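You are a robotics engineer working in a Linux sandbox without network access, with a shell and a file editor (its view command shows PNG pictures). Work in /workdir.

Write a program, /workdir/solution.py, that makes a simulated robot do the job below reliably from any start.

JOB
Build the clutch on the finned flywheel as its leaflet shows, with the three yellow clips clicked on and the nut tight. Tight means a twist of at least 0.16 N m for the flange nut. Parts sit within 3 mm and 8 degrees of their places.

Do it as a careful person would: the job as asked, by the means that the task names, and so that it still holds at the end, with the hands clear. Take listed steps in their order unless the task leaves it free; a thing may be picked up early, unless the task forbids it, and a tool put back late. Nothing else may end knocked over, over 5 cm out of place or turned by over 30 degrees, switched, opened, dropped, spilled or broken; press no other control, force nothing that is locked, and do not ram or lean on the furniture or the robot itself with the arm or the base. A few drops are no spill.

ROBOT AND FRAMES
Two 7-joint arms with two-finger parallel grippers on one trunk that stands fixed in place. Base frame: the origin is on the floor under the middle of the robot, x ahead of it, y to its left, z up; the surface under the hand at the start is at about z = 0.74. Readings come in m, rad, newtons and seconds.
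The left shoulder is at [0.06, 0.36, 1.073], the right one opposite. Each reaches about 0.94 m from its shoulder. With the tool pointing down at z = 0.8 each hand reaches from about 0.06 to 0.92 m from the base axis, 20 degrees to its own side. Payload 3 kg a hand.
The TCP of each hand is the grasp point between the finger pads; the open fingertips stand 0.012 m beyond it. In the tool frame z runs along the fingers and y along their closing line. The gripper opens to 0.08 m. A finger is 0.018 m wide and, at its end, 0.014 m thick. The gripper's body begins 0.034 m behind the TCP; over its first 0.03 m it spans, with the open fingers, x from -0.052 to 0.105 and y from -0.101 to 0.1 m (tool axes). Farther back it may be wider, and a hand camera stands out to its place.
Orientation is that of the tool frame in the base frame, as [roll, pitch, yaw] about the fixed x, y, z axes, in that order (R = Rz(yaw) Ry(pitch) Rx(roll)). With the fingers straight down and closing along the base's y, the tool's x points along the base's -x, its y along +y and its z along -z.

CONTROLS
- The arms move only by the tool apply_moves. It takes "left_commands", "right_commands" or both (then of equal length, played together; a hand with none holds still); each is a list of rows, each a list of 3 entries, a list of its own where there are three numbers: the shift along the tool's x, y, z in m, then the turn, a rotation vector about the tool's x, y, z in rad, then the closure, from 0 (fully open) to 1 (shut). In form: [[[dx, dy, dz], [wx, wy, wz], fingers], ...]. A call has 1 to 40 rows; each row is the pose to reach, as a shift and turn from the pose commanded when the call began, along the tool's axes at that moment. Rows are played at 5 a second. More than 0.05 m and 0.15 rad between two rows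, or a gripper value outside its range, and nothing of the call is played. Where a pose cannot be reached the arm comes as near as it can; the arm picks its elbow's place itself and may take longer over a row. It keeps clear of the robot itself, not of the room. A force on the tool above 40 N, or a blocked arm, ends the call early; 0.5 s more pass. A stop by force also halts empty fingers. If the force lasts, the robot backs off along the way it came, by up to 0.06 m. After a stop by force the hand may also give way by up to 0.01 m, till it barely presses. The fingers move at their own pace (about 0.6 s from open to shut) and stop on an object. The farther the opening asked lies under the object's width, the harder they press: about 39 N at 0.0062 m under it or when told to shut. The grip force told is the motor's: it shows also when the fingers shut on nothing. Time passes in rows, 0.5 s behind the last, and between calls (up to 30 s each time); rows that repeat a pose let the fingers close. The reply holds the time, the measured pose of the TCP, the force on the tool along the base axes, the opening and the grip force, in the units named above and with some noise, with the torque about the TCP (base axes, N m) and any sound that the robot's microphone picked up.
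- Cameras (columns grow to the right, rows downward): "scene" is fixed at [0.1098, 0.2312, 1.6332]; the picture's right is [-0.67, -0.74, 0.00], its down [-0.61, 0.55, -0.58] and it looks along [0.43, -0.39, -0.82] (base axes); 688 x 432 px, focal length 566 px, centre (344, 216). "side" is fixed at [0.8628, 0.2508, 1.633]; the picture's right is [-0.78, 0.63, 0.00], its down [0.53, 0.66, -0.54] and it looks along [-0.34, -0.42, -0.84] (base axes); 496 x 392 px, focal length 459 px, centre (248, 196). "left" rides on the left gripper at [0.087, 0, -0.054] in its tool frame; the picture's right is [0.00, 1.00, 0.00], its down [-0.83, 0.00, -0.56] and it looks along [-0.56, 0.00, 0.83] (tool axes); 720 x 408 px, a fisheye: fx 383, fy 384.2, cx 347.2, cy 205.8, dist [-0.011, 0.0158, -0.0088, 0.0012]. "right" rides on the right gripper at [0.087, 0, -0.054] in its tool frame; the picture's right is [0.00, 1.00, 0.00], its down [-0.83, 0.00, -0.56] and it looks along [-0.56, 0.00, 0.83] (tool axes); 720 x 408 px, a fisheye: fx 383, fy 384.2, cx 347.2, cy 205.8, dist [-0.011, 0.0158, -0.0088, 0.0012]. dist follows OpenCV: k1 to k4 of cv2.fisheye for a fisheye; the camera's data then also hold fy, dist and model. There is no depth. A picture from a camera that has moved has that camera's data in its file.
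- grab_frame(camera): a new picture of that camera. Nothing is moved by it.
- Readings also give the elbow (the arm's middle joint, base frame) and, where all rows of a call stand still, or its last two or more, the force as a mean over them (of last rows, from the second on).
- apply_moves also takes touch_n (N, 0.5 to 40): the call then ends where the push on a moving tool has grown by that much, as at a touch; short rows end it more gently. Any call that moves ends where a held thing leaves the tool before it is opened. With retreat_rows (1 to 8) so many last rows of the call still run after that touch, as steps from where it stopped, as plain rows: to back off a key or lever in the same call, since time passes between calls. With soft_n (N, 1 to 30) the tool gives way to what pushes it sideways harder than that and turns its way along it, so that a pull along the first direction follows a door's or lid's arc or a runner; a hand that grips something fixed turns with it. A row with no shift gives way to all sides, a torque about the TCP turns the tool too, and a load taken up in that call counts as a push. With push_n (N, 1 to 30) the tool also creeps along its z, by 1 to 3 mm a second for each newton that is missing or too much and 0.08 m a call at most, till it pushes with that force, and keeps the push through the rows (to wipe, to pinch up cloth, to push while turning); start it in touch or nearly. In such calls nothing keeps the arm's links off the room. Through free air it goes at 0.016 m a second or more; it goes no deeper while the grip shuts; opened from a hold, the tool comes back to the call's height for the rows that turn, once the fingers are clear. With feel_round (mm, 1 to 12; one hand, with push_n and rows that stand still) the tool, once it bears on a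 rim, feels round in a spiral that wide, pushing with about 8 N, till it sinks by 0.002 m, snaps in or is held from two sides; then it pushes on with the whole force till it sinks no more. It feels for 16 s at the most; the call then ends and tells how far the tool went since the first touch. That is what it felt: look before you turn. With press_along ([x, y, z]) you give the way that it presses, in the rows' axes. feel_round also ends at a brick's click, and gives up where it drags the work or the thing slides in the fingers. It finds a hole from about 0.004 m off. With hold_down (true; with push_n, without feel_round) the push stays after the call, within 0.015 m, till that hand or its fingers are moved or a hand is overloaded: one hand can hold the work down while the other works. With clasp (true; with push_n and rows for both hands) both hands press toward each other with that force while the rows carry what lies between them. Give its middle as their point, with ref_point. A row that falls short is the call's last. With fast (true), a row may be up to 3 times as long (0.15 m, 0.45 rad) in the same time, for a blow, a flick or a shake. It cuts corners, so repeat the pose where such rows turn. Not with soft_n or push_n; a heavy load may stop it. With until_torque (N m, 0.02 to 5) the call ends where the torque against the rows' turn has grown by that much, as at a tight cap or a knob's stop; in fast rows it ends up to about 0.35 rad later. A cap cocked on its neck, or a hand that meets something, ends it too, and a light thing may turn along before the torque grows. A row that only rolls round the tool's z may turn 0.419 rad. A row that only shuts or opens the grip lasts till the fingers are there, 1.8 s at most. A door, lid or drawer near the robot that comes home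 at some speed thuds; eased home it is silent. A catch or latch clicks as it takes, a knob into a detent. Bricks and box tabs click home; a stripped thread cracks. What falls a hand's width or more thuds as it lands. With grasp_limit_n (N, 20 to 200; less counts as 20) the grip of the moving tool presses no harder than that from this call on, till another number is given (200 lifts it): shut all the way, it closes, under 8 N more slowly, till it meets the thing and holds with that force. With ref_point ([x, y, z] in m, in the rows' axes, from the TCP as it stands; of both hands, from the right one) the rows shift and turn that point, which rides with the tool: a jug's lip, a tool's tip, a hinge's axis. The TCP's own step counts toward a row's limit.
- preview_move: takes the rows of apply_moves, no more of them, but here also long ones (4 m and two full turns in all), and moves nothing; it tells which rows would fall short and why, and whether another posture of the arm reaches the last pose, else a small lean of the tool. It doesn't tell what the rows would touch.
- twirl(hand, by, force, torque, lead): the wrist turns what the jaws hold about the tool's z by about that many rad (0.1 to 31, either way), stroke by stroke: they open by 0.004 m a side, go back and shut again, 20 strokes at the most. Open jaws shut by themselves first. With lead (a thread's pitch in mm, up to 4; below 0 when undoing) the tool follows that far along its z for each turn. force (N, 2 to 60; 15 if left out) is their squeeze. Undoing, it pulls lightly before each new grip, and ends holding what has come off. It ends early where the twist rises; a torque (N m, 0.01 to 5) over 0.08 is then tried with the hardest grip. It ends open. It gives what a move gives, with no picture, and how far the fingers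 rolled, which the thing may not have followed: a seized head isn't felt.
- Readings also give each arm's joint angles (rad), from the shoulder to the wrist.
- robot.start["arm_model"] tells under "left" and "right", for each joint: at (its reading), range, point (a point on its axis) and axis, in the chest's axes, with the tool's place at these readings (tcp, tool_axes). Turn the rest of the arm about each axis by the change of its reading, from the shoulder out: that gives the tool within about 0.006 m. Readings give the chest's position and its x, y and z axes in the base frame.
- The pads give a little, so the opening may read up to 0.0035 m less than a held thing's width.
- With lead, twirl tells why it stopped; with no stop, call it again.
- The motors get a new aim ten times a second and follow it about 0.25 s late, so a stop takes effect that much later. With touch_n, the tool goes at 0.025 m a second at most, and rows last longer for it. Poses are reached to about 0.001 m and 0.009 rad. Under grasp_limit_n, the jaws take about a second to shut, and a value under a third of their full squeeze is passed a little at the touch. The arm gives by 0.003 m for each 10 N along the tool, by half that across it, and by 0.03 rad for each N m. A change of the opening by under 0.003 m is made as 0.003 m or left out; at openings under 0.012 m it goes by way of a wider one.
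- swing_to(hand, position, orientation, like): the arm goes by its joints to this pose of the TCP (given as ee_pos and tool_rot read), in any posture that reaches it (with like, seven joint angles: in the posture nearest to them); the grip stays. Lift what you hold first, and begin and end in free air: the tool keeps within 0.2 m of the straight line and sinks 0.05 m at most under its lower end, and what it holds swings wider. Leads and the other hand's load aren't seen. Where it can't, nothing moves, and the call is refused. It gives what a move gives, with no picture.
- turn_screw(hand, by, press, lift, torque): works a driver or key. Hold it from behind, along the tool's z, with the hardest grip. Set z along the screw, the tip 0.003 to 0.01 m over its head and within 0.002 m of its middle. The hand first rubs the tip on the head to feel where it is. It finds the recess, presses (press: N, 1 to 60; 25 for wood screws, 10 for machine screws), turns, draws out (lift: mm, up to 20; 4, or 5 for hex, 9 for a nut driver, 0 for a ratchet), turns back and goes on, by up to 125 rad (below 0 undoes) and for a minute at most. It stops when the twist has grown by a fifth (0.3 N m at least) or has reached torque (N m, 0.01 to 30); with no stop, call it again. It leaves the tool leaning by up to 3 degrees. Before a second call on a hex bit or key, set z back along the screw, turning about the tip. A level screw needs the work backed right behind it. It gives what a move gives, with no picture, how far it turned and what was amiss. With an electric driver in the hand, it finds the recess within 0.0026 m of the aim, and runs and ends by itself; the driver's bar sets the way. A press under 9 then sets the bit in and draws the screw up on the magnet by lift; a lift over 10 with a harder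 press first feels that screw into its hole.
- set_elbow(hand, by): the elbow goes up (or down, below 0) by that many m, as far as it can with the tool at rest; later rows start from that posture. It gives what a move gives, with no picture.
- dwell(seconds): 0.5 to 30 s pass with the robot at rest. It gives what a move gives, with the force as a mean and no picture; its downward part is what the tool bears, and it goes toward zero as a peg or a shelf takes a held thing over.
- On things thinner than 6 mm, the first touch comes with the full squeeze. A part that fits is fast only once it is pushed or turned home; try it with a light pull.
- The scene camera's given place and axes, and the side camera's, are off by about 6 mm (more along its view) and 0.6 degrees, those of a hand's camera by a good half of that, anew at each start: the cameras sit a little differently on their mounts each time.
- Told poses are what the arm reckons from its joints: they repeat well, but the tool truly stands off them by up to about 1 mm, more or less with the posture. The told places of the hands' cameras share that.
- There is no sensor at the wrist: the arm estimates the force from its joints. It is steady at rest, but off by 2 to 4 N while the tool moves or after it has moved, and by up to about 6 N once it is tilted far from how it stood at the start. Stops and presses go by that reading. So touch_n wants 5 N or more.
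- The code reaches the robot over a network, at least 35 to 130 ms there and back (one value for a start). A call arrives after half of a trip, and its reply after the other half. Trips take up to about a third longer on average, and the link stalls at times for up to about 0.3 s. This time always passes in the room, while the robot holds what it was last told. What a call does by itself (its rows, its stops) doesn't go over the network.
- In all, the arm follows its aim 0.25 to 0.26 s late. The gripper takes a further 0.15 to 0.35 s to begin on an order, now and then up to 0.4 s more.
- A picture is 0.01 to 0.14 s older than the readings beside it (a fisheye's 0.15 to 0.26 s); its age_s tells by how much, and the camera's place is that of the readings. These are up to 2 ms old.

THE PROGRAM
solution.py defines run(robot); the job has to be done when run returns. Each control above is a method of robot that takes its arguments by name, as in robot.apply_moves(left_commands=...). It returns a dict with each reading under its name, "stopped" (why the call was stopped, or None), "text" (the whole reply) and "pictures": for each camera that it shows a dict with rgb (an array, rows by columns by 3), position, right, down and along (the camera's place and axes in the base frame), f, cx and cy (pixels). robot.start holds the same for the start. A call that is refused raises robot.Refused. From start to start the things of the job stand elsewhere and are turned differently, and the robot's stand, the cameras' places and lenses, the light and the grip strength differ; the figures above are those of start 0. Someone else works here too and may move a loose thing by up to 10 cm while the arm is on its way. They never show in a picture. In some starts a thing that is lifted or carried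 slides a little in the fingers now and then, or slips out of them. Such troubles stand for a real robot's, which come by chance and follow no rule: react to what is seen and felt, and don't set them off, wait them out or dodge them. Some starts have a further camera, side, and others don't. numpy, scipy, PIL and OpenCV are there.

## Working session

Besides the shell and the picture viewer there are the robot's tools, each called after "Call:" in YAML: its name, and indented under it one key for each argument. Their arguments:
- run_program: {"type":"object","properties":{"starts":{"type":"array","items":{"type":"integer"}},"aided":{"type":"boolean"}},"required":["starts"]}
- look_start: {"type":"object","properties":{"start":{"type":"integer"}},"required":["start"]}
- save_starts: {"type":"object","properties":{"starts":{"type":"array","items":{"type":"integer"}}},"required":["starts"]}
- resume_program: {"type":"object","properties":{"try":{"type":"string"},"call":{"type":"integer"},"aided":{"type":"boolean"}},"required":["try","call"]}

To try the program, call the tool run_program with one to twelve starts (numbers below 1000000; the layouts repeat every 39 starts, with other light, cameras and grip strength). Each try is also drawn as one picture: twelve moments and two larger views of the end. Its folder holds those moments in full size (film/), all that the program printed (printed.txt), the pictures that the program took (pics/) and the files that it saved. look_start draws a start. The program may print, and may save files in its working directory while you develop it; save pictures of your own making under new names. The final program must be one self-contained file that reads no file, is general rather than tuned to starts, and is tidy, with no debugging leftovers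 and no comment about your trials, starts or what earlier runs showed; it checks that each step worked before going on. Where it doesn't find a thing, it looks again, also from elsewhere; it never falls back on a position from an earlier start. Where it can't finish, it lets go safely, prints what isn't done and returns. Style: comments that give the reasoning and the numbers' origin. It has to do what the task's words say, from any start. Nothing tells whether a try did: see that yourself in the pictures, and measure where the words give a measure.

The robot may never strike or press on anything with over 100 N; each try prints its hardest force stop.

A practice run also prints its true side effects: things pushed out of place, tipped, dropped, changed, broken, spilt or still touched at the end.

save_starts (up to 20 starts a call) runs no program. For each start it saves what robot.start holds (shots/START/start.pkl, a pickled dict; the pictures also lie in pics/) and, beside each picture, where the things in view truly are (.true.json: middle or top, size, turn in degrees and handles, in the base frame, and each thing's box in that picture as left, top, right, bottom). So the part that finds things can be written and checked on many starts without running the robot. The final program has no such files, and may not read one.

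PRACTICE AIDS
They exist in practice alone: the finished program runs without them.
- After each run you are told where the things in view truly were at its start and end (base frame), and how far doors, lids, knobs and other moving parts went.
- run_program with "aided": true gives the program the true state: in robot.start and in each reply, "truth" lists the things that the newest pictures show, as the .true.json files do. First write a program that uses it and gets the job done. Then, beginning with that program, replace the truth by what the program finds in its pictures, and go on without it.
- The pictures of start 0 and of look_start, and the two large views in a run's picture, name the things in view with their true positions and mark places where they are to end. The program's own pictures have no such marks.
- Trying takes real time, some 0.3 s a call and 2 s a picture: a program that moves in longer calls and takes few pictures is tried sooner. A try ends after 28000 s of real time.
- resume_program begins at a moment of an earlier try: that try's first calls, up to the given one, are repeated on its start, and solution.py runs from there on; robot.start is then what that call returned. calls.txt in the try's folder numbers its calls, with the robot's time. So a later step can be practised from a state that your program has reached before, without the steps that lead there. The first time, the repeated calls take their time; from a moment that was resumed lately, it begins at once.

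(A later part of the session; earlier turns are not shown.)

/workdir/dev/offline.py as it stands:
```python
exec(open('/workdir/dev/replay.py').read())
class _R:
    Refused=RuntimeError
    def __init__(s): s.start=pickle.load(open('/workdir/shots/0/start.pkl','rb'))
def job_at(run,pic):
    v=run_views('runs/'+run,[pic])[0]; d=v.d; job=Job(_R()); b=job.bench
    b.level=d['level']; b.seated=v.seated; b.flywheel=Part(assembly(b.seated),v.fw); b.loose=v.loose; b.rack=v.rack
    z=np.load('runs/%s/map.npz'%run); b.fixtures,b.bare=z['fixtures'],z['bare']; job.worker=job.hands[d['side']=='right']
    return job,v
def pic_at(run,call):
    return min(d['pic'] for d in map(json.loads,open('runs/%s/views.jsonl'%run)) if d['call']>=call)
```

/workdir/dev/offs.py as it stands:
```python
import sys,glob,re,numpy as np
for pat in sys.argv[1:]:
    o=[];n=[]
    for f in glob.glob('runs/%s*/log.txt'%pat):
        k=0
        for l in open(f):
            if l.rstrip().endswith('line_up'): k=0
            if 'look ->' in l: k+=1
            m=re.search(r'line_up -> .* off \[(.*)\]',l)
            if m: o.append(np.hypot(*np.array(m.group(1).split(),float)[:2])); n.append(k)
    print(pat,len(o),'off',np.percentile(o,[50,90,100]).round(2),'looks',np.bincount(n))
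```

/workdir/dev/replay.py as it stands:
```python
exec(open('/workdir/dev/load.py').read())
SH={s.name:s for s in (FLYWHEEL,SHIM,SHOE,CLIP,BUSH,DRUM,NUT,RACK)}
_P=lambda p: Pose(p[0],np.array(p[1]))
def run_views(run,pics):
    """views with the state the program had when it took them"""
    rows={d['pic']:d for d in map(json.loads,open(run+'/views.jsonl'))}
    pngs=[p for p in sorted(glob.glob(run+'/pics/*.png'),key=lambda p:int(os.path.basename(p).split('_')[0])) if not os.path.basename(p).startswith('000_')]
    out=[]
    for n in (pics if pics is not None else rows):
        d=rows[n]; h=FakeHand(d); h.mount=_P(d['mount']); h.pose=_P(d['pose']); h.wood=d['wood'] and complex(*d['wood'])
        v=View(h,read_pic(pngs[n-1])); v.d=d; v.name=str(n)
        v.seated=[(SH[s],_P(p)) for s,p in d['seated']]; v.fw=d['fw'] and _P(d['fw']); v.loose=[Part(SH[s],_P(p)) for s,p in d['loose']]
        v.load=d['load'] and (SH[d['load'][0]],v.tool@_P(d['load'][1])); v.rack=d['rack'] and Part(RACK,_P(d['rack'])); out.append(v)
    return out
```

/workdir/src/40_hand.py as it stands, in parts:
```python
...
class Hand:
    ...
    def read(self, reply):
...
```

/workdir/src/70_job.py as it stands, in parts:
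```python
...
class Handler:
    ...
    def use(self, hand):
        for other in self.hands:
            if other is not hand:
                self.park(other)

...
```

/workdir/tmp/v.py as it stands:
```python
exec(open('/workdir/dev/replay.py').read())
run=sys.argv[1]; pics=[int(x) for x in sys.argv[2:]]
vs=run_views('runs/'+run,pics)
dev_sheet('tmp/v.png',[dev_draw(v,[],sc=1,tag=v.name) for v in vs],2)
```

Call:
run_program:
  starts: [88,93,95,98,100,101]

```text
start 88: the program ran to its end; ended at 2401 s after 1915 calls; force stops 0; side effects: none; picture: runs/040_start88/film.png
truly, at the start (base frame, m): finned flywheel middle [0.643, -0.252, 0.776], turned -13.0 degrees; copper shim middle [0.595, -0.014, 0.756], turned -90.0 degrees; clutch shoe middle [0.435, -0.32, 0.746], turned -53.0 degrees; copper shim middle [0.6, -0.041, 0.747], turned -73.0 degrees; clutch shoe middle [0.718, -0.053, 0.746], turned 59.0 degrees; copper shim middle [0.59, -0.104, 0.756], turned -90.0 degrees; clutch shoe middle [0.451, 0.008, 0.746], turned 5.0 degrees; bronze bush middle [0.735, -0.354, 0.756], turned 70.0 degrees; clutch drum middle [0.688, -0.435, 0.76], turned 95.0 degrees; pivot clip middle [0.759, -0.453, 0.744], turned -111.0 degrees; pivot clip middle [0.532, -0.207, 0.744], turned 172.0 degrees; pivot clip middle [0.669, -0.56, 0.744], turned -108.0 degrees; flange nut middle [0.604, -0.36, 0.747], turned 65.0 degrees; valve cap middle [0.595, 0.181, 0.751], turned -90.0 degrees; valve cap middle [0.595, 0.253, 0.751], turned -90.0 degrees; inlet strainer middle [0.68, 0.22, 0.766], turned -90.0 degrees
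truly, at the end (base frame, m): finned flywheel middle [0.646, -0.251, 0.776], turned -14.0 degrees; copper shim middle [0.652, -0.226, 0.761], turned 179.0 degrees; clutch shoe middle [0.632, -0.269, 0.768], turned -166.0 degrees; copper shim middle [0.664, -0.268, 0.761], turned -20.0 degrees; clutch shoe middle [0.637, -0.229, 0.768], turned 74.0 degrees; copper shim middle [0.621, -0.258, 0.761], turned -75.0 degrees; clutch shoe middle [0.668, -0.253, 0.768], turned -43.0 degrees; bronze bush middle [0.735, -0.354, 0.756], turned 70.0 degrees; clutch drum middle [0.688, -0.435, 0.76], turned 95.0 degrees; pivot clip middle [0.664, -0.269, 0.778], turned 27.0 degrees; pivot clip middle [0.621, -0.258, 0.778], turned -178.0 degrees; pivot clip middle [0.669, -0.56, 0.744], turned -108.0 degrees; flange nut middle [0.604, -0.36, 0.747], turned 65.0 degrees; valve cap middle [0.595, 0.325, 0.751], turned -90.0 degrees; valve cap middle [0.595, 0.253, 0.751], turned -90.0 degrees; valve cap middle [0.595, 0.181, 0.751], turned -90.0 degrees
Setback 1: no hand can get at the clip.
Setback 2: a clip was not to be seen on the table.
Setback 3: the clip is not where it was.
Setback 4: a clip was not to be seen on the table.
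Setback 5: a clip was not to be seen on the table.
Setback 6: a clip was not to be seen on the table.
Setback 7: a clip was not to be seen on the table.
Setback 8: no hand can get at the clip.
Setback 9: a clip was not to be seen on the table.
Setback 10: a clip was not to be seen on the table.
Setback 11: a clip was not to be seen on the table.
Setback 12: the clip is not where it was.
Given up, as the clip is not where it was. Not done: 1 x clip, 1 x bush, 1 x drum, 1 x nut.

start 93: the program ran to its end; ended at 766 s after 615 calls; force stops 1, the hardest at 45 N; side effects: none; picture: runs/040_start93/film.png
truly, at the start (base frame, m): finned flywheel middle [0.459, -0.076, 0.776], turned -97.0 degrees; copper shim middle [0.595, 0.086, 0.756], turned -90.0 degrees; clutch shoe middle [0.504, 0.055, 0.746], turned 71.0 degrees; copper shim middle [0.595, 0.04, 0.756], turned -90.0 degrees; clutch shoe middle [0.717, 0.141, 0.746], turned -133.0 degrees; copper shim middle [0.595, -0.006, 0.756], turned -90.0 degrees; clutch shoe middle [0.564, 0.212, 0.746], turned 116.0 degrees; bronze bush middle [0.671, -0.351, 0.756], turned -73.0 degrees; clutch drum middle [0.497, -0.206, 0.76], turned -93.0 degrees; pivot clip middle [0.731, -0.184, 0.744], turned 63.0 degrees; pivot clip middle [0.62, -0.431, 0.744], turned -11.0 degrees; pivot clip middle [0.645, -0.192, 0.744], turned -133.0 degrees; flange nut middle [0.763, -0.096, 0.747], turned 84.0 degrees; valve cap middle [0.595, 0.281, 0.751], turned -90.0 degrees; inlet strainer middle [0.68, 0.32, 0.766], turned -90.0 degrees; air chamber middle [0.76, 0.32, 0.777], turned -90.0 degrees
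truly, at the end (base frame, m): finned flywheel middle [0.466, -0.076, 0.776], turned -120.0 degrees; copper shim middle [0.489, -0.089, 0.761], turned 74.0 degrees; clutch shoe middle [0.452, -0.057, 0.768], turned 89.0 degrees; copper shim middle [0.444, -0.089, 0.761], turned -60.0 degrees; clutch shoe middle [0.458, -0.097, 0.768], turned -150.0 degrees; copper shim middle [0.466, -0.05, 0.761], turned -180.0 degrees; clutch shoe middle [0.489, -0.073, 0.768], turned -32.0 degrees; clutch drum middle [0.467, -0.076, 0.782], turned -63.0 degrees; pivot clip middle [0.444, -0.088, 0.778], turned 76.0 degrees; pivot clip middle [0.466, -0.05, 0.778], turned 93.0 degrees; flange nut middle [0.466, -0.076, 0.809], turned -106.0 degrees; valve cap middle [0.595, 0.353, 0.751], turned -90.0 degrees; valve cap middle [0.595, 0.425, 0.751], turned -90.0 degrees; valve cap middle [0.595, 0.281, 0.751], turned -90.0 degrees; inlet strainer middle [0.68, 0.32, 0.766], turned -90.0 degrees; sealing ring middle [0.68, 0.415, 0.757], turned -90.0 degrees
The clutch is built.

start 95: the program ran to its end; ended at 871 s after 697 calls; force stops 0; side effects: none; picture: runs/040_start95/film.png
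truly, at the start (base frame, m): finned flywheel middle [0.58, -0.146, 0.776], turned 5.0 degrees; copper shim middle [0.645, 0.086, 0.756], turned -90.0 degrees; clutch shoe middle [0.589, -0.034, 0.746], turned 123.0 degrees; copper shim middle [0.645, 0.04, 0.756], turned -90.0 degrees; clutch shoe middle [0.515, 0.017, 0.746], turned 61.0 degrees; copper shim middle [0.645, -0.006, 0.756], turned -90.0 degrees; clutch shoe middle [0.733, -0.187, 0.746], turned -138.0 degrees; bronze bush middle [0.751, 0.097, 0.756], turned -15.0 degrees; clutch drum middle [0.761, -0.396, 0.76], turned 13.0 degrees; pivot clip middle [0.691, -0.009, 0.744], turned -150.0 degrees; pivot clip middle [0.564, -0.37, 0.744], turned 22.0 degrees; pivot clip middle [0.598, -0.306, 0.744], turned -141.0 degrees; flange nut middle [0.643, -0.332, 0.747], turned 59.0 degrees; valve cap middle [0.645, 0.281, 0.751], turned -90.0 degrees; valve cap middle [0.645, 0.353, 0.751], turned -90.0 degrees; inlet strainer middle [0.73, 0.32, 0.766], turned -90.0 degrees
truly, at the end (base frame, m): finned flywheel middle [0.587, -0.14, 0.776], turned -19.0 degrees; copper shim middle [0.596, -0.116, 0.761], turned 178.0 degrees; clutch shoe middle [0.572, -0.157, 0.768], turned -169.0 degrees; copper shim middle [0.604, -0.159, 0.761], turned 42.0 degrees; clutch shoe middle [0.61, -0.145, 0.768], turned -49.0 degrees; copper shim middle [0.562, -0.145, 0.761], turned -79.0 degrees; clutch shoe middle [0.58, -0.119, 0.768], turned 71.0 degrees; bronze bush middle [0.588, -0.14, 0.786], turned -32.0 degrees; clutch drum middle [0.588, -0.14, 0.782], turned 12.0 degrees; pivot clip middle [0.604, -0.159, 0.778], turned -30.0 degrees; pivot clip middle [0.562, -0.145, 0.778], turned 171.0 degrees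; flange nut middle [0.587, -0.14, 0.809], turned 179.0 degrees; valve cap middle [0.645, 0.353, 0.751], turned -90.0 degrees; valve cap middle [0.645, 0.425, 0.751], turned -90.0 degrees; valve cap middle [0.645, 0.281, 0.751], turned -90.0 degrees
Setback 1: the clip has left the fingers.
Setback 2: the clip has left the fingers.
The clutch is built.

start 98: the program ran to its end; ended at 2508 s after 1968 calls; force stops 0; side effects: none; picture: runs/040_start98/film.png
truly, at the start (base frame, m): finned flywheel middle [0.734, 0.008, 0.776], turned -64.0 degrees; copper shim middle [0.595, 0.086, 0.756], turned -90.0 degrees; clutch shoe middle [0.625, -0.099, 0.746], turned 6.0 degrees; copper shim middle [0.595, 0.04, 0.756], turned -90.0 degrees; clutch shoe middle [0.718, -0.145, 0.746], turned 172.0 degrees; copper shim middle [0.595, -0.006, 0.756], turned -90.0 degrees; clutch shoe middle [0.518, 0.15, 0.746], turned 51.0 degrees; bronze bush middle [0.581, -0.285, 0.756], turned -11.0 degrees; clutch drum middle [0.727, -0.343, 0.76], turned -32.0 degrees; pivot clip middle [0.63, -0.349, 0.744], turned 12.0 degrees; pivot clip middle [0.754, -0.245, 0.744], turned -118.0 degrees; pivot clip middle [0.54, -0.138, 0.744], turned 114.0 degrees; flange nut middle [0.618, -0.217, 0.747], turned -62.0 degrees; valve cap middle [0.595, 0.281, 0.751], turned -90.0 degrees; clutch leaflet middle [0.924, -0.12, 0.873], turned -90.0 degrees; valve cap middle [0.595, 0.353, 0.751], turned -90.0 degrees
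truly, at the end (base frame, m): finned flywheel middle [0.692, 0.008, 0.776], turned -62.0 degrees; copper shim middle [0.691, -0.017, 0.761], turned -19.0 degrees; clutch shoe middle [0.702, 0.029, 0.768], turned 27.0 degrees; copper shim middle [0.671, 0.021, 0.761], turned -122.0 degrees; clutch shoe middle [0.706, -0.01, 0.768], turned -90.0 degrees; copper shim middle [0.715, 0.02, 0.761], turned 119.0 degrees; clutch shoe middle [0.669, 0.006, 0.768], turned 147.0 degrees; bronze bush middle [0.62, 0.034, 0.754], turned -23.0 degrees; clutch drum middle [0.727, -0.343, 0.76], turned -32.0 degrees; pivot clip middle [0.692, -0.018, 0.778], turned 95.0 degrees; pivot clip middle [0.671, 0.021, 0.778], turned -117.0 degrees; pivot clip middle [0.715, 0.02, 0.778], turned 9.0 degrees; flange nut middle [0.618, -0.217, 0.747], turned -62.0 degrees; valve cap middle [0.595, 0.353, 0.751], turned -90.0 degrees; valve cap middle [0.595, 0.425, 0.751], turned -90.0 degrees; valve cap middle [0.595, 0.281, 0.751], turned -90.0 degrees
Setback 1: the bush has left the fingers.
Setback 2: no hand can get at the bush.
Setback 3: no hand can get at the bush.
Setback 4: no hand can get at the bush.
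Setback 5: a bush was not to be seen on the table.
Setback 6: a bush was not to be seen on the table.
Setback 7: a bush was not to be seen on the table.
Setback 8: a bush was not to be seen on the table.
Setback 9: the bush is not where it was.
Setback 10: the right hand did not get where it was sent.
Setback 11: the right hand did not get where it was sent.
Setback 12: the bush is not where it was.
Given up, as the bush is not where it was. Not done: 1 x bush, 1 x drum, 1 x nut.

start 100: the program ran to its end; ended at 779 s after 581 calls; force stops 0; side effects: none; picture: runs/040_start100/film.png
truly, at the start (base frame, m): finned flywheel middle [0.748, -0.07, 0.776], turned 1.0 degrees; copper shim middle [0.595, 0.086, 0.756], turned -90.0 degrees; clutch shoe middle [0.699, 0.03, 0.746], turned -139.0 degrees; copper shim middle [0.595, 0.039, 0.756], turned -88.0 degrees; clutch shoe middle [0.659, 0.138, 0.746], turned -159.0 degrees; copper shim middle [0.596, -0.006, 0.756], turned -90.0 degrees; clutch shoe middle [0.517, -0.209, 0.746], turned 119.0 degrees; bronze bush middle [0.63, -0.126, 0.756], turned -8.0 degrees; clutch drum middle [0.594, -0.397, 0.76], turned 3.0 degrees; pivot clip middle [0.633, -0.083, 0.744], turned 106.0 degrees; pivot clip middle [0.537, -0.14, 0.744], turned -123.0 degrees; pivot clip middle [0.565, -0.265, 0.744], turned -117.0 degrees; flange nut middle [0.658, -0.236, 0.747], turned -123.0 degrees; valve cap middle [0.595, 0.281, 0.751], turned -90.0 degrees; inlet strainer middle [0.68, 0.32, 0.766], turned -90.0 degrees; valve cap middle [0.595, 0.353, 0.751], turned -90.0 degrees
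truly, at the end (base frame, m): finned flywheel middle [0.712, -0.158, 0.776], turned -8.0 degrees; copper shim middle [0.732, -0.174, 0.761], turned 53.0 degrees; clutch shoe middle [0.701, -0.139, 0.768], turned 81.0 degrees; copper shim middle [0.688, -0.168, 0.761], turned -65.0 degrees; clutch shoe middle [0.735, -0.159, 0.768], turned -38.0 degrees; copper shim middle [0.716, -0.133, 0.761], turned 172.0 degrees; clutch shoe middle [0.701, -0.178, 0.768], turned -157.0 degrees; bronze bush middle [0.712, -0.158, 0.786], turned 15.0 degrees; clutch drum middle [0.713, -0.158, 0.782], turned -20.0 degrees; pivot clip middle [0.716, -0.133, 0.778], turned 87.0 degrees; pivot clip middle [0.689, -0.168, 0.778], turned -134.0 degrees; flange nut middle [0.712, -0.158, 0.809], turned -2.0 degrees; valve cap middle [0.595, 0.353, 0.751], turned -90.0 degrees; valve cap middle [0.595, 0.425, 0.751], turned -90.0 degrees; valve cap middle [0.595, 0.281, 0.751], turned -90.0 degrees; inlet strainer middle [0.68, 0.32, 0.766], turned -90.0 degrees
The clutch is built.

start 101: the program ran to its end; ended at 845 s after 644 calls; force stops 0; side effects: none; picture: runs/040_start101/film.png
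truly, at the start (base frame, m): finned flywheel middle [0.551, -0.202, 0.776], turned -174.0 degrees; copper shim middle [0.645, 0.036, 0.756], turned -90.0 degrees; clutch shoe middle [0.845, 0.094, 0.746], turned -155.0 degrees; copper shim middle [0.645, -0.01, 0.756], turned -90.0 degrees; clutch shoe middle [0.532, -0.013, 0.746], turned 28.0 degrees; copper shim middle [0.645, -0.056, 0.756], turned -90.0 degrees; clutch shoe middle [0.537, -0.087, 0.746], turned -62.0 degrees; bronze bush middle [0.714, -0.421, 0.756], turned 167.0 degrees; clutch drum middle [0.687, -0.239, 0.76], turned 150.0 degrees; pivot clip middle [0.727, -0.357, 0.744], turned -153.0 degrees; pivot clip middle [0.709, -0.093, 0.744], turned 100.0 degrees; pivot clip middle [0.708, -0.135, 0.744], turned 106.0 degrees; flange nut middle [0.646, -0.117, 0.747], turned -32.0 degrees; valve cap middle [0.645, 0.231, 0.751], turned -90.0 degrees; valve cap middle [0.645, 0.303, 0.751], turned -90.0 degrees; inlet strainer middle [0.73, 0.27, 0.766], turned -90.0 degrees
truly, at the end (base frame, m): finned flywheel middle [0.559, -0.199, 0.776], turned 144.0 degrees; copper shim middle [0.544, -0.221, 0.761], turned -37.0 degrees; clutch shoe middle [0.56, -0.223, 0.768], turned -126.0 degrees; copper shim middle [0.549, -0.176, 0.761], turned -156.0 degrees; clutch shoe middle [0.579, -0.187, 0.768], turned -7.0 degrees; copper shim middle [0.585, -0.202, 0.761], turned 96.0 degrees; clutch shoe middle [0.539, -0.189, 0.768], turned 115.0 degrees; bronze bush middle [0.56, -0.2, 0.786], turned 143.0 degrees; clutch drum middle [0.56, -0.2, 0.782], turned 111.0 degrees; pivot clip middle [0.544, -0.22, 0.778], turned -174.0 degrees; pivot clip middle [0.549, -0.176, 0.778], turned 14.0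 degrees; pivot clip middle [0.585, -0.202, 0.778], turned 155.0 degrees; flange nut middle [0.559, -0.199, 0.809], turned 97.0 degrees; valve cap middle [0.645, 0.375, 0.751], turned -90.0 degrees; valve cap middle [0.645, 0.303, 0.751], turned -90.0 degrees; valve cap middle [0.645, 0.231, 0.751], turned -90.0 degrees
Setback 1: the shoe is not where it was.
Setback 2: the shoe has left the fingers.
The clutch is built.
```

```bash
cd /workdir; python3 dev/offs.py 040; grep -n "survey\b\|survey ->\|PRINT\|find_fallen\|study\|examine clip\|tip_fly" runs/040_start88/log.txt | sed 's/  */ /g; s/fw \[[^]]*\] y[^;]*; //; s/drum[^;]*; bush[^;]*; //; s/shoe.*nut//;s/; shim.*//' | cut -c1-150 | sed -n 1,34p
cat > tmp/map.py <<'E'
exec(open('/workdir/dev/offline.py').read())
import matplotlib; matplotlib.use('Agg'); import matplotlib.pyplot as plt
E
python3 -c "import matplotlib" ; python3 tmp/v.py 040_start88 6 7 22 23
```

```text
040 67 off [0.32 0.64 0.98] looks [ 0 20 15  9 23]
2: 0 0 survey {}
46: 40 41 survey ->  [ 606. -362.]; clip [ 533. -208.]; clip [ 761. -454.]; clip [585. 245.]
57: 46 54 find_fallen spots [[914.0, -89.0], [597.0, 182.0], [686.0, 225.0], [771.0, 230.0], [600.0, 258.0], [916.0, -438.0], [933.0, -444.0], [938.0,
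327: 234 284 examine clip [ 533. -207.6 0. ] y-0.0 t0.00 right yaw 0.00 lean 0.00 feel 0
383: 275 331 examine clip [ 761.1 -454.1 0. ] y-0.0 t0.00 right yaw 0.00 lean 0.00 feel 0
454: 325 392 PRINT Setback 1: no hand can get at the clip.
456: 325 392 survey {}
501: 366 438 survey -> nut [ 603. -360.]
502: 366 438 survey {'again': True}
588: 448 528 survey -> nut [ 603. -361.]
590: 448 528 find_fallen spots [[594.0, 254.0]]
591: 448 528 study ['clip'] [594.2 254.5]
606: 459 552 study -> None
616: 464 563 tip_flywheel 
634: 480 590 PRINT Setback 2: a clip was not to be seen on the table.
636: 480 590 survey {}
680: 520 633 survey -> nut [ 602. -360.]
681: 520 633 survey {'again': True}
764: 599 722 survey -> nut [ 604. -359.]; clip [586. 245.]
766: 599 722 find_fallen spots [[597.0, 258.0]]
775: 603 735 examine clip [585.8 245.3 0.6] y0.0 t0.00 left yaw 0.52 lean 0.15 feel 0
782: 607 743 study ['clip'] [585.8 245.3]
795: 617 757 study -> None
796: 617 757 PRINT Setback 3: the clip is not where it was.
798: 617 757 survey {}
840: 656 801 survey -> nut [ 603. -361.]
841: 656 801 survey {'again': True}
923: 734 890 survey -> nut [ 603. -361.]
925: 734 890 find_fallen spots [[594.0, 255.0]]
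926: 734 890 study ['clip'] [594.3 255. ]
941: 745 913 study -> None
951: 750 924 tip_flywheel 
969: 766 953 PRINT Setback 4: a clip was not to be seen on the table.
971: 766 953 survey {}Traceback (most recent call last):
  File "<string>", line 1, in <module>
    import matplotlib
ModuleNotFoundError: No module named 'matplotlib'
```

View /workdir/tmp/v.png

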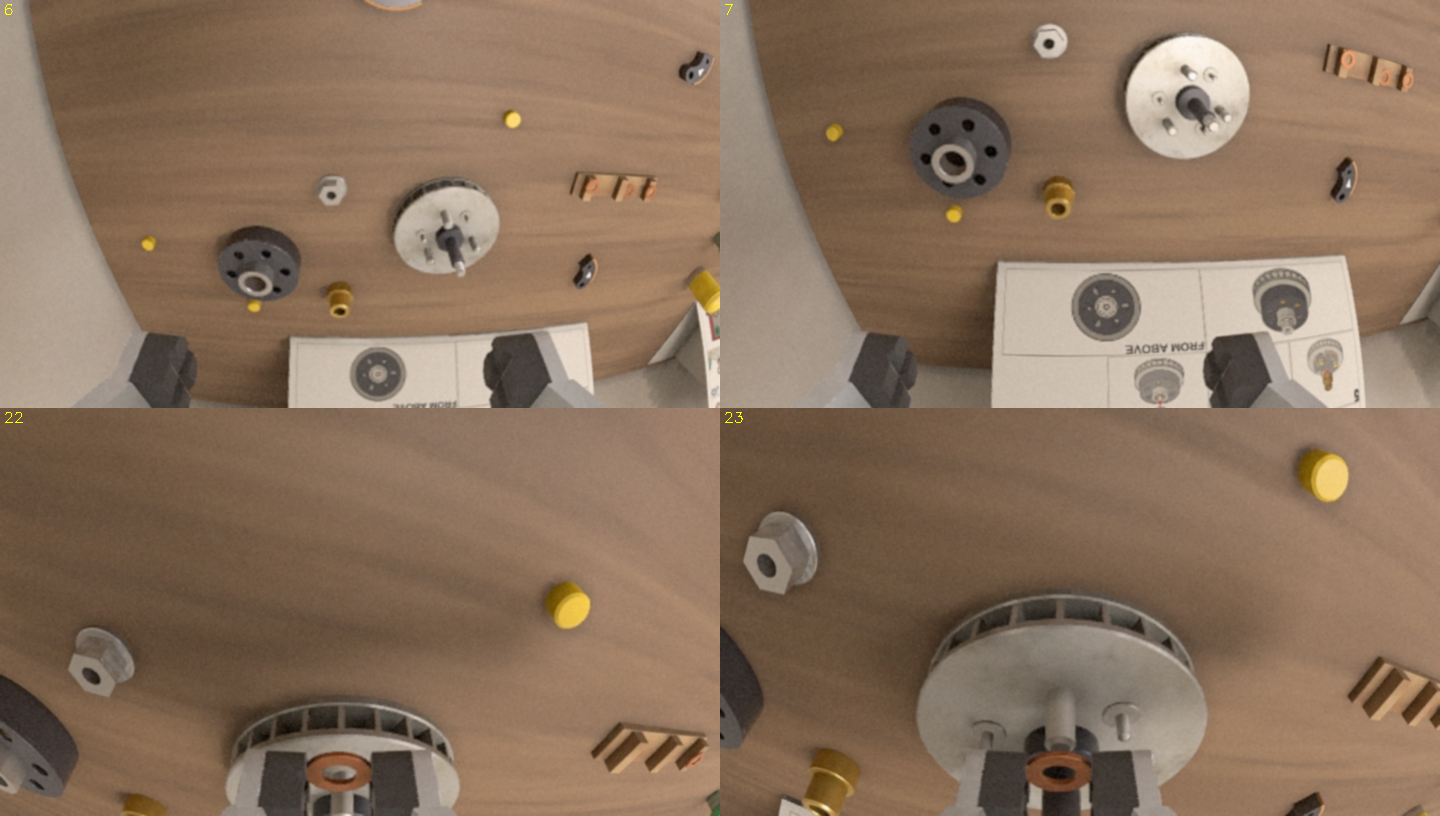

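```bash
cd /workdir && grep -n "Setback 1" -B8 runs/040_start98/log.txt | sed 's/  */ /g' | cut -c1-130; awk '$1>=380' runs/040_start98/log.txt | grep -n "survey ->\|PRINT\|find_fallen\|study\|any_way\|examine\|tip_fly\|fetch\|locate ->" | sed 's/  */ /g; s/drum[^;]*; //; s/; shim.*//' | cut -c1-130 | sed -n 1,42p
```

```text
629- 452 554 look -> pic 100 yaw -0.52 lean 0.00 elbow [0.24 0.24 1.31]
630- 453 555 . l [521.7 48.5 51.6] o36.5 F [-1.4, 1.6, 0.8] Tz 0.09 e232 
631- 454 557 . l [522. 48.2 29.9] o36.5 F [-0.7, 0.4, 0.5] Tz 0.05 e225 {'touch_n': 8} 
632- 455 559 . l [522.1 48.4 29.9] o20.5 F [-0.1, 0.6, 0.9] Tz 0.07 e227 
633- 456 560 . l [522. 48.2 44.8] o20.5 F [-0.2, 0.2, -2.3] Tz 0.11 e229 
634- 458 561 look -> pic 101 yaw -0.52 lean 0.00 elbow [0.25 0.23 1.3 ]
635- 458 561 load bush [ 0.7 0.2 29.7] shift [ 0.3 0.1 -0.6] tilt 0.01 m0.90 
636- 459 563 . l [616.1 25.7 101.5] o0.0 F [-1.7, 1.6, -1.6] Tz -0.14 e231 ['stopped in row 6 (left hand): the held thing left the
637: 459 563 PRINT Setback 1: the bush has left the fingers.
--
2279-1811 2300 look -> pic 489 yaw -1.31 lean 0.30 elbow [ 0.05 -0.11 1.29]
2280-1811 2300 any_way bush [ 349.6 -504.6] [ 348.3 -495.6 29.8] y-120.7 t2.52 merit 0.00 m0.60
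2281-1811 2300 study -> None
2282-1811 2300 study ['bush'] [ 312.5 -502.5]
2283-1812 2302 . r [ 331.7 -437. 109.9] o80.0 F [-0.4, -0.2, 0.4] Tz 0.04 e-113 
2284-1812 2302 route -> (3, False)
2285-1813 2304 . r [ 331.7 -432.9 124.1] o80.0 F [-1.5, -0.3, 0.4] Tz 0.05 e-44 ['right hand out of reach, approached as far as th
2286-1814 2304 . r [ 332.9 -431.3 129.4] o80.0 F [-0.2, -0.2, -0.7] Tz 0.0 e-45 ['right hand out of reach, approached as far as th
2287:1814 2304 PRINT Setback 10: the right hand did not get where it was sent.
2288-1814 2304 prepare 
2289-1814 2304 survey {}
2290-1814 2304 route -> (3, False)
2291-1815 2306 . r [ 333.5 -428.5 140.1] o80.0 F [0.0, 0.0, -0.6] Tz -0.04 e-46 
2292-1815 2306 route -> (3, False)
2293-1816 2307 . r [ 333.5 -428.4 140.1] o80.0 F [0.0, 0.0, -0.7] Tz -0.04 e-46 ['right hand out of reach, approached as far as th
2294-1817 2308 . r [ 334. -426.3 145.8] o80.0 F [0.1, -1.6, 0.0] Tz -0.02 e-53 ['right hand out of reach, approached as far as the
2295:1817 2308 PRINT Setback 11: the right hand did not get where it was sent.
--
2476-1959 2489 route -> (1, True)
2477-1960 2493 . l [379.3 359.7 309.6] o80.0 F [2.2, 0.7, -0.6] Tz 0.12 e361 swing 
2478-1961 2495 . r [ 381. -359.7 310.1] o37.6 F [-1.1, -0.3, -0.9] Tz -0.15 e-358 
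2479-1961 2495 route -> (3, True)
2480-1962 2497 . r [ 381.8 -359.6 310.2] o37.6 F [-1.9, 0.2, 0.8] Tz -0.12 e-353 swing 
2481-1963 2501 . r [ 328.2 -455.3 100.1] o37.6 F [0.3, -0.7, 0.6] Tz -0.08 e-140 swing 
2482-1964 2502 . r [ 327.1 -471.6 62.1] o37.6 F [-0.6, -0.3, 1.4] Tz 0.0 e-178 
2483-1966 2503 look -> pic 531 yaw -1.57 lean 0.40 elbow [ 0.18 -0.18 1.32]
2484:1966 2503 PRINT Setback 12: the bush is not where it was.
3: 382 460 locate -> True clip [ 629.9 -347.4 0. ] y0.0 t0.00 m0.97 
23: 397 480 examine clip [530. 60. -0.4] y0.0 t0.00 left yaw -0.26 lean 0.00 feel 0
29: 401 487 locate -> True clip [530.4 58.5 -0.4] y0.0 t0.00 m1.00 
65: 426 518 fetch bush
66: 426 518 examine bush [ 580.7 -284.4 0. ] y0.0 t0.00 right yaw 0.26 lean 0.00 feel 0
72: 430 525 locate -> True bush [ 580.9 -284.1 0. ] y0.0 t0.00 m0.86 
90: 444 544 examine bush [520. 50. -0.4] y0.0 t0.00 left yaw -0.52 lean 0.00 feel 0
96: 448 551 locate -> True bush [521.6 49. -0.4] y0.0 t0.00 m0.74 
108: 459 563 PRINT Setback 1: the bush has left the fingers.
153: 499 605 survey -> fw [692.3 8.9 -0.4] y30.0 t0.00; nut [ 616. -215.]
228: 569 681 survey -> fw [692.2 8.8 -0.4] y30.0 t0.00; nut [ 617. -215.]
230: 569 681 find_fallen spots [[619.0, 36.0], [888.0, -345.0], [680.0, 323.0], [376.0, -518.0], [332.0, -502.0], [340.0, -510.0],
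231: 569 681 study ['bush'] [619.2 35.8]
244: 580 701 any_way bush [607. 17.5] [619.1 16.3 21.7] y57.2 t1.71 merit 0.37 m0.37
245: 580 701 study -> None
246: 580 701 study ['bush'] [680.4 322.9]
257: 590 720 any_way bush [680.7 320.6] [679.8 320.3 28.8] y-116.1 t3.11 merit 0.00 m0.49
258: 590 720 any_way bush [747.7 318.8] [737.7 320.1 10.9] y-93.3 t1.57 merit 0.29 m0.29
259: 590 720 study -> None
260: 590 720 study ['bush'] [ 887.5 -345. ]
267: 595 733 any_way bush [ 887.5 -345. ] [ 881. -330. 17.7] y170.9 t1.68 merit 0.66 m0.66
268: 595 733 study -> bush [ 881. -330. 17.7] y170.9 t1.68 ax [ 0.01 -0.99 -0.1 ] 
275: 600 743 locate -> True flywheel [693. 8.8 -0.4] y29.5 t0.00 m0.82 
278: 600 743 fetch bush
279: 600 743 PRINT Setback 2: no hand can get at the bush.
323: 639 783 survey -> fw [692.4 9.1 -0.4] y30.0 t0.00; nut [ 616. -215.]
398: 709 860 survey -> fw [692.4 9.4 -0.4] y30.0 t0.00; nut [ 617. -215.]
400: 709 860 find_fallen spots [[619.0, 37.0], [880.0, -342.0], [920.0, -364.0], [680.0, 323.0], [416.0, -524.0], [380.0, -514.0],
401: 709 860 study ['bush'] [619.4 36.7]
414: 720 880 any_way bush [607.1 18.1] [607.6 2.9 20.8] y-35.5 t2.07 merit 0.33 m0.33
415: 720 880 study -> None
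416: 720 880 study ['bush'] [679.6 323.1]
429: 732 904 any_way bush [681.2 320.7] [679.9 320.2 28.9] y-116.1 t3.10 merit 0.00 m0.47
430: 732 904 any_way bush [747.1 318.2] [735.6 320.3 12.9] y-103.1 t1.40 merit 0.30 m0.30
431: 732 904 study -> None
432: 732 904 study ['bush'] [ 880. -342.5]
439: 737 916 any_way bush [ 880. -342.5] [ 878.5 -325.7 14.8] y-177.7 t1.60 merit 0.68 m0.68
440: 737 916 study -> bush [ 878.5 -325.7 14.8] y-177.7 t1.60 ax [ 0.08 -1. -0.03] 
447: 742 926 locate -> True flywheel [693.3 8.8 -0.4] y29.6 t0.00 m0.87 
450: 742 926 fetch bush
451: 742 926 PRINT Setback 3: no hand can get at the bush.
495: 781 965 survey -> fw [692.1 9.2 -0.4] y30.0 t0.00; nut [ 616. -215.]
```

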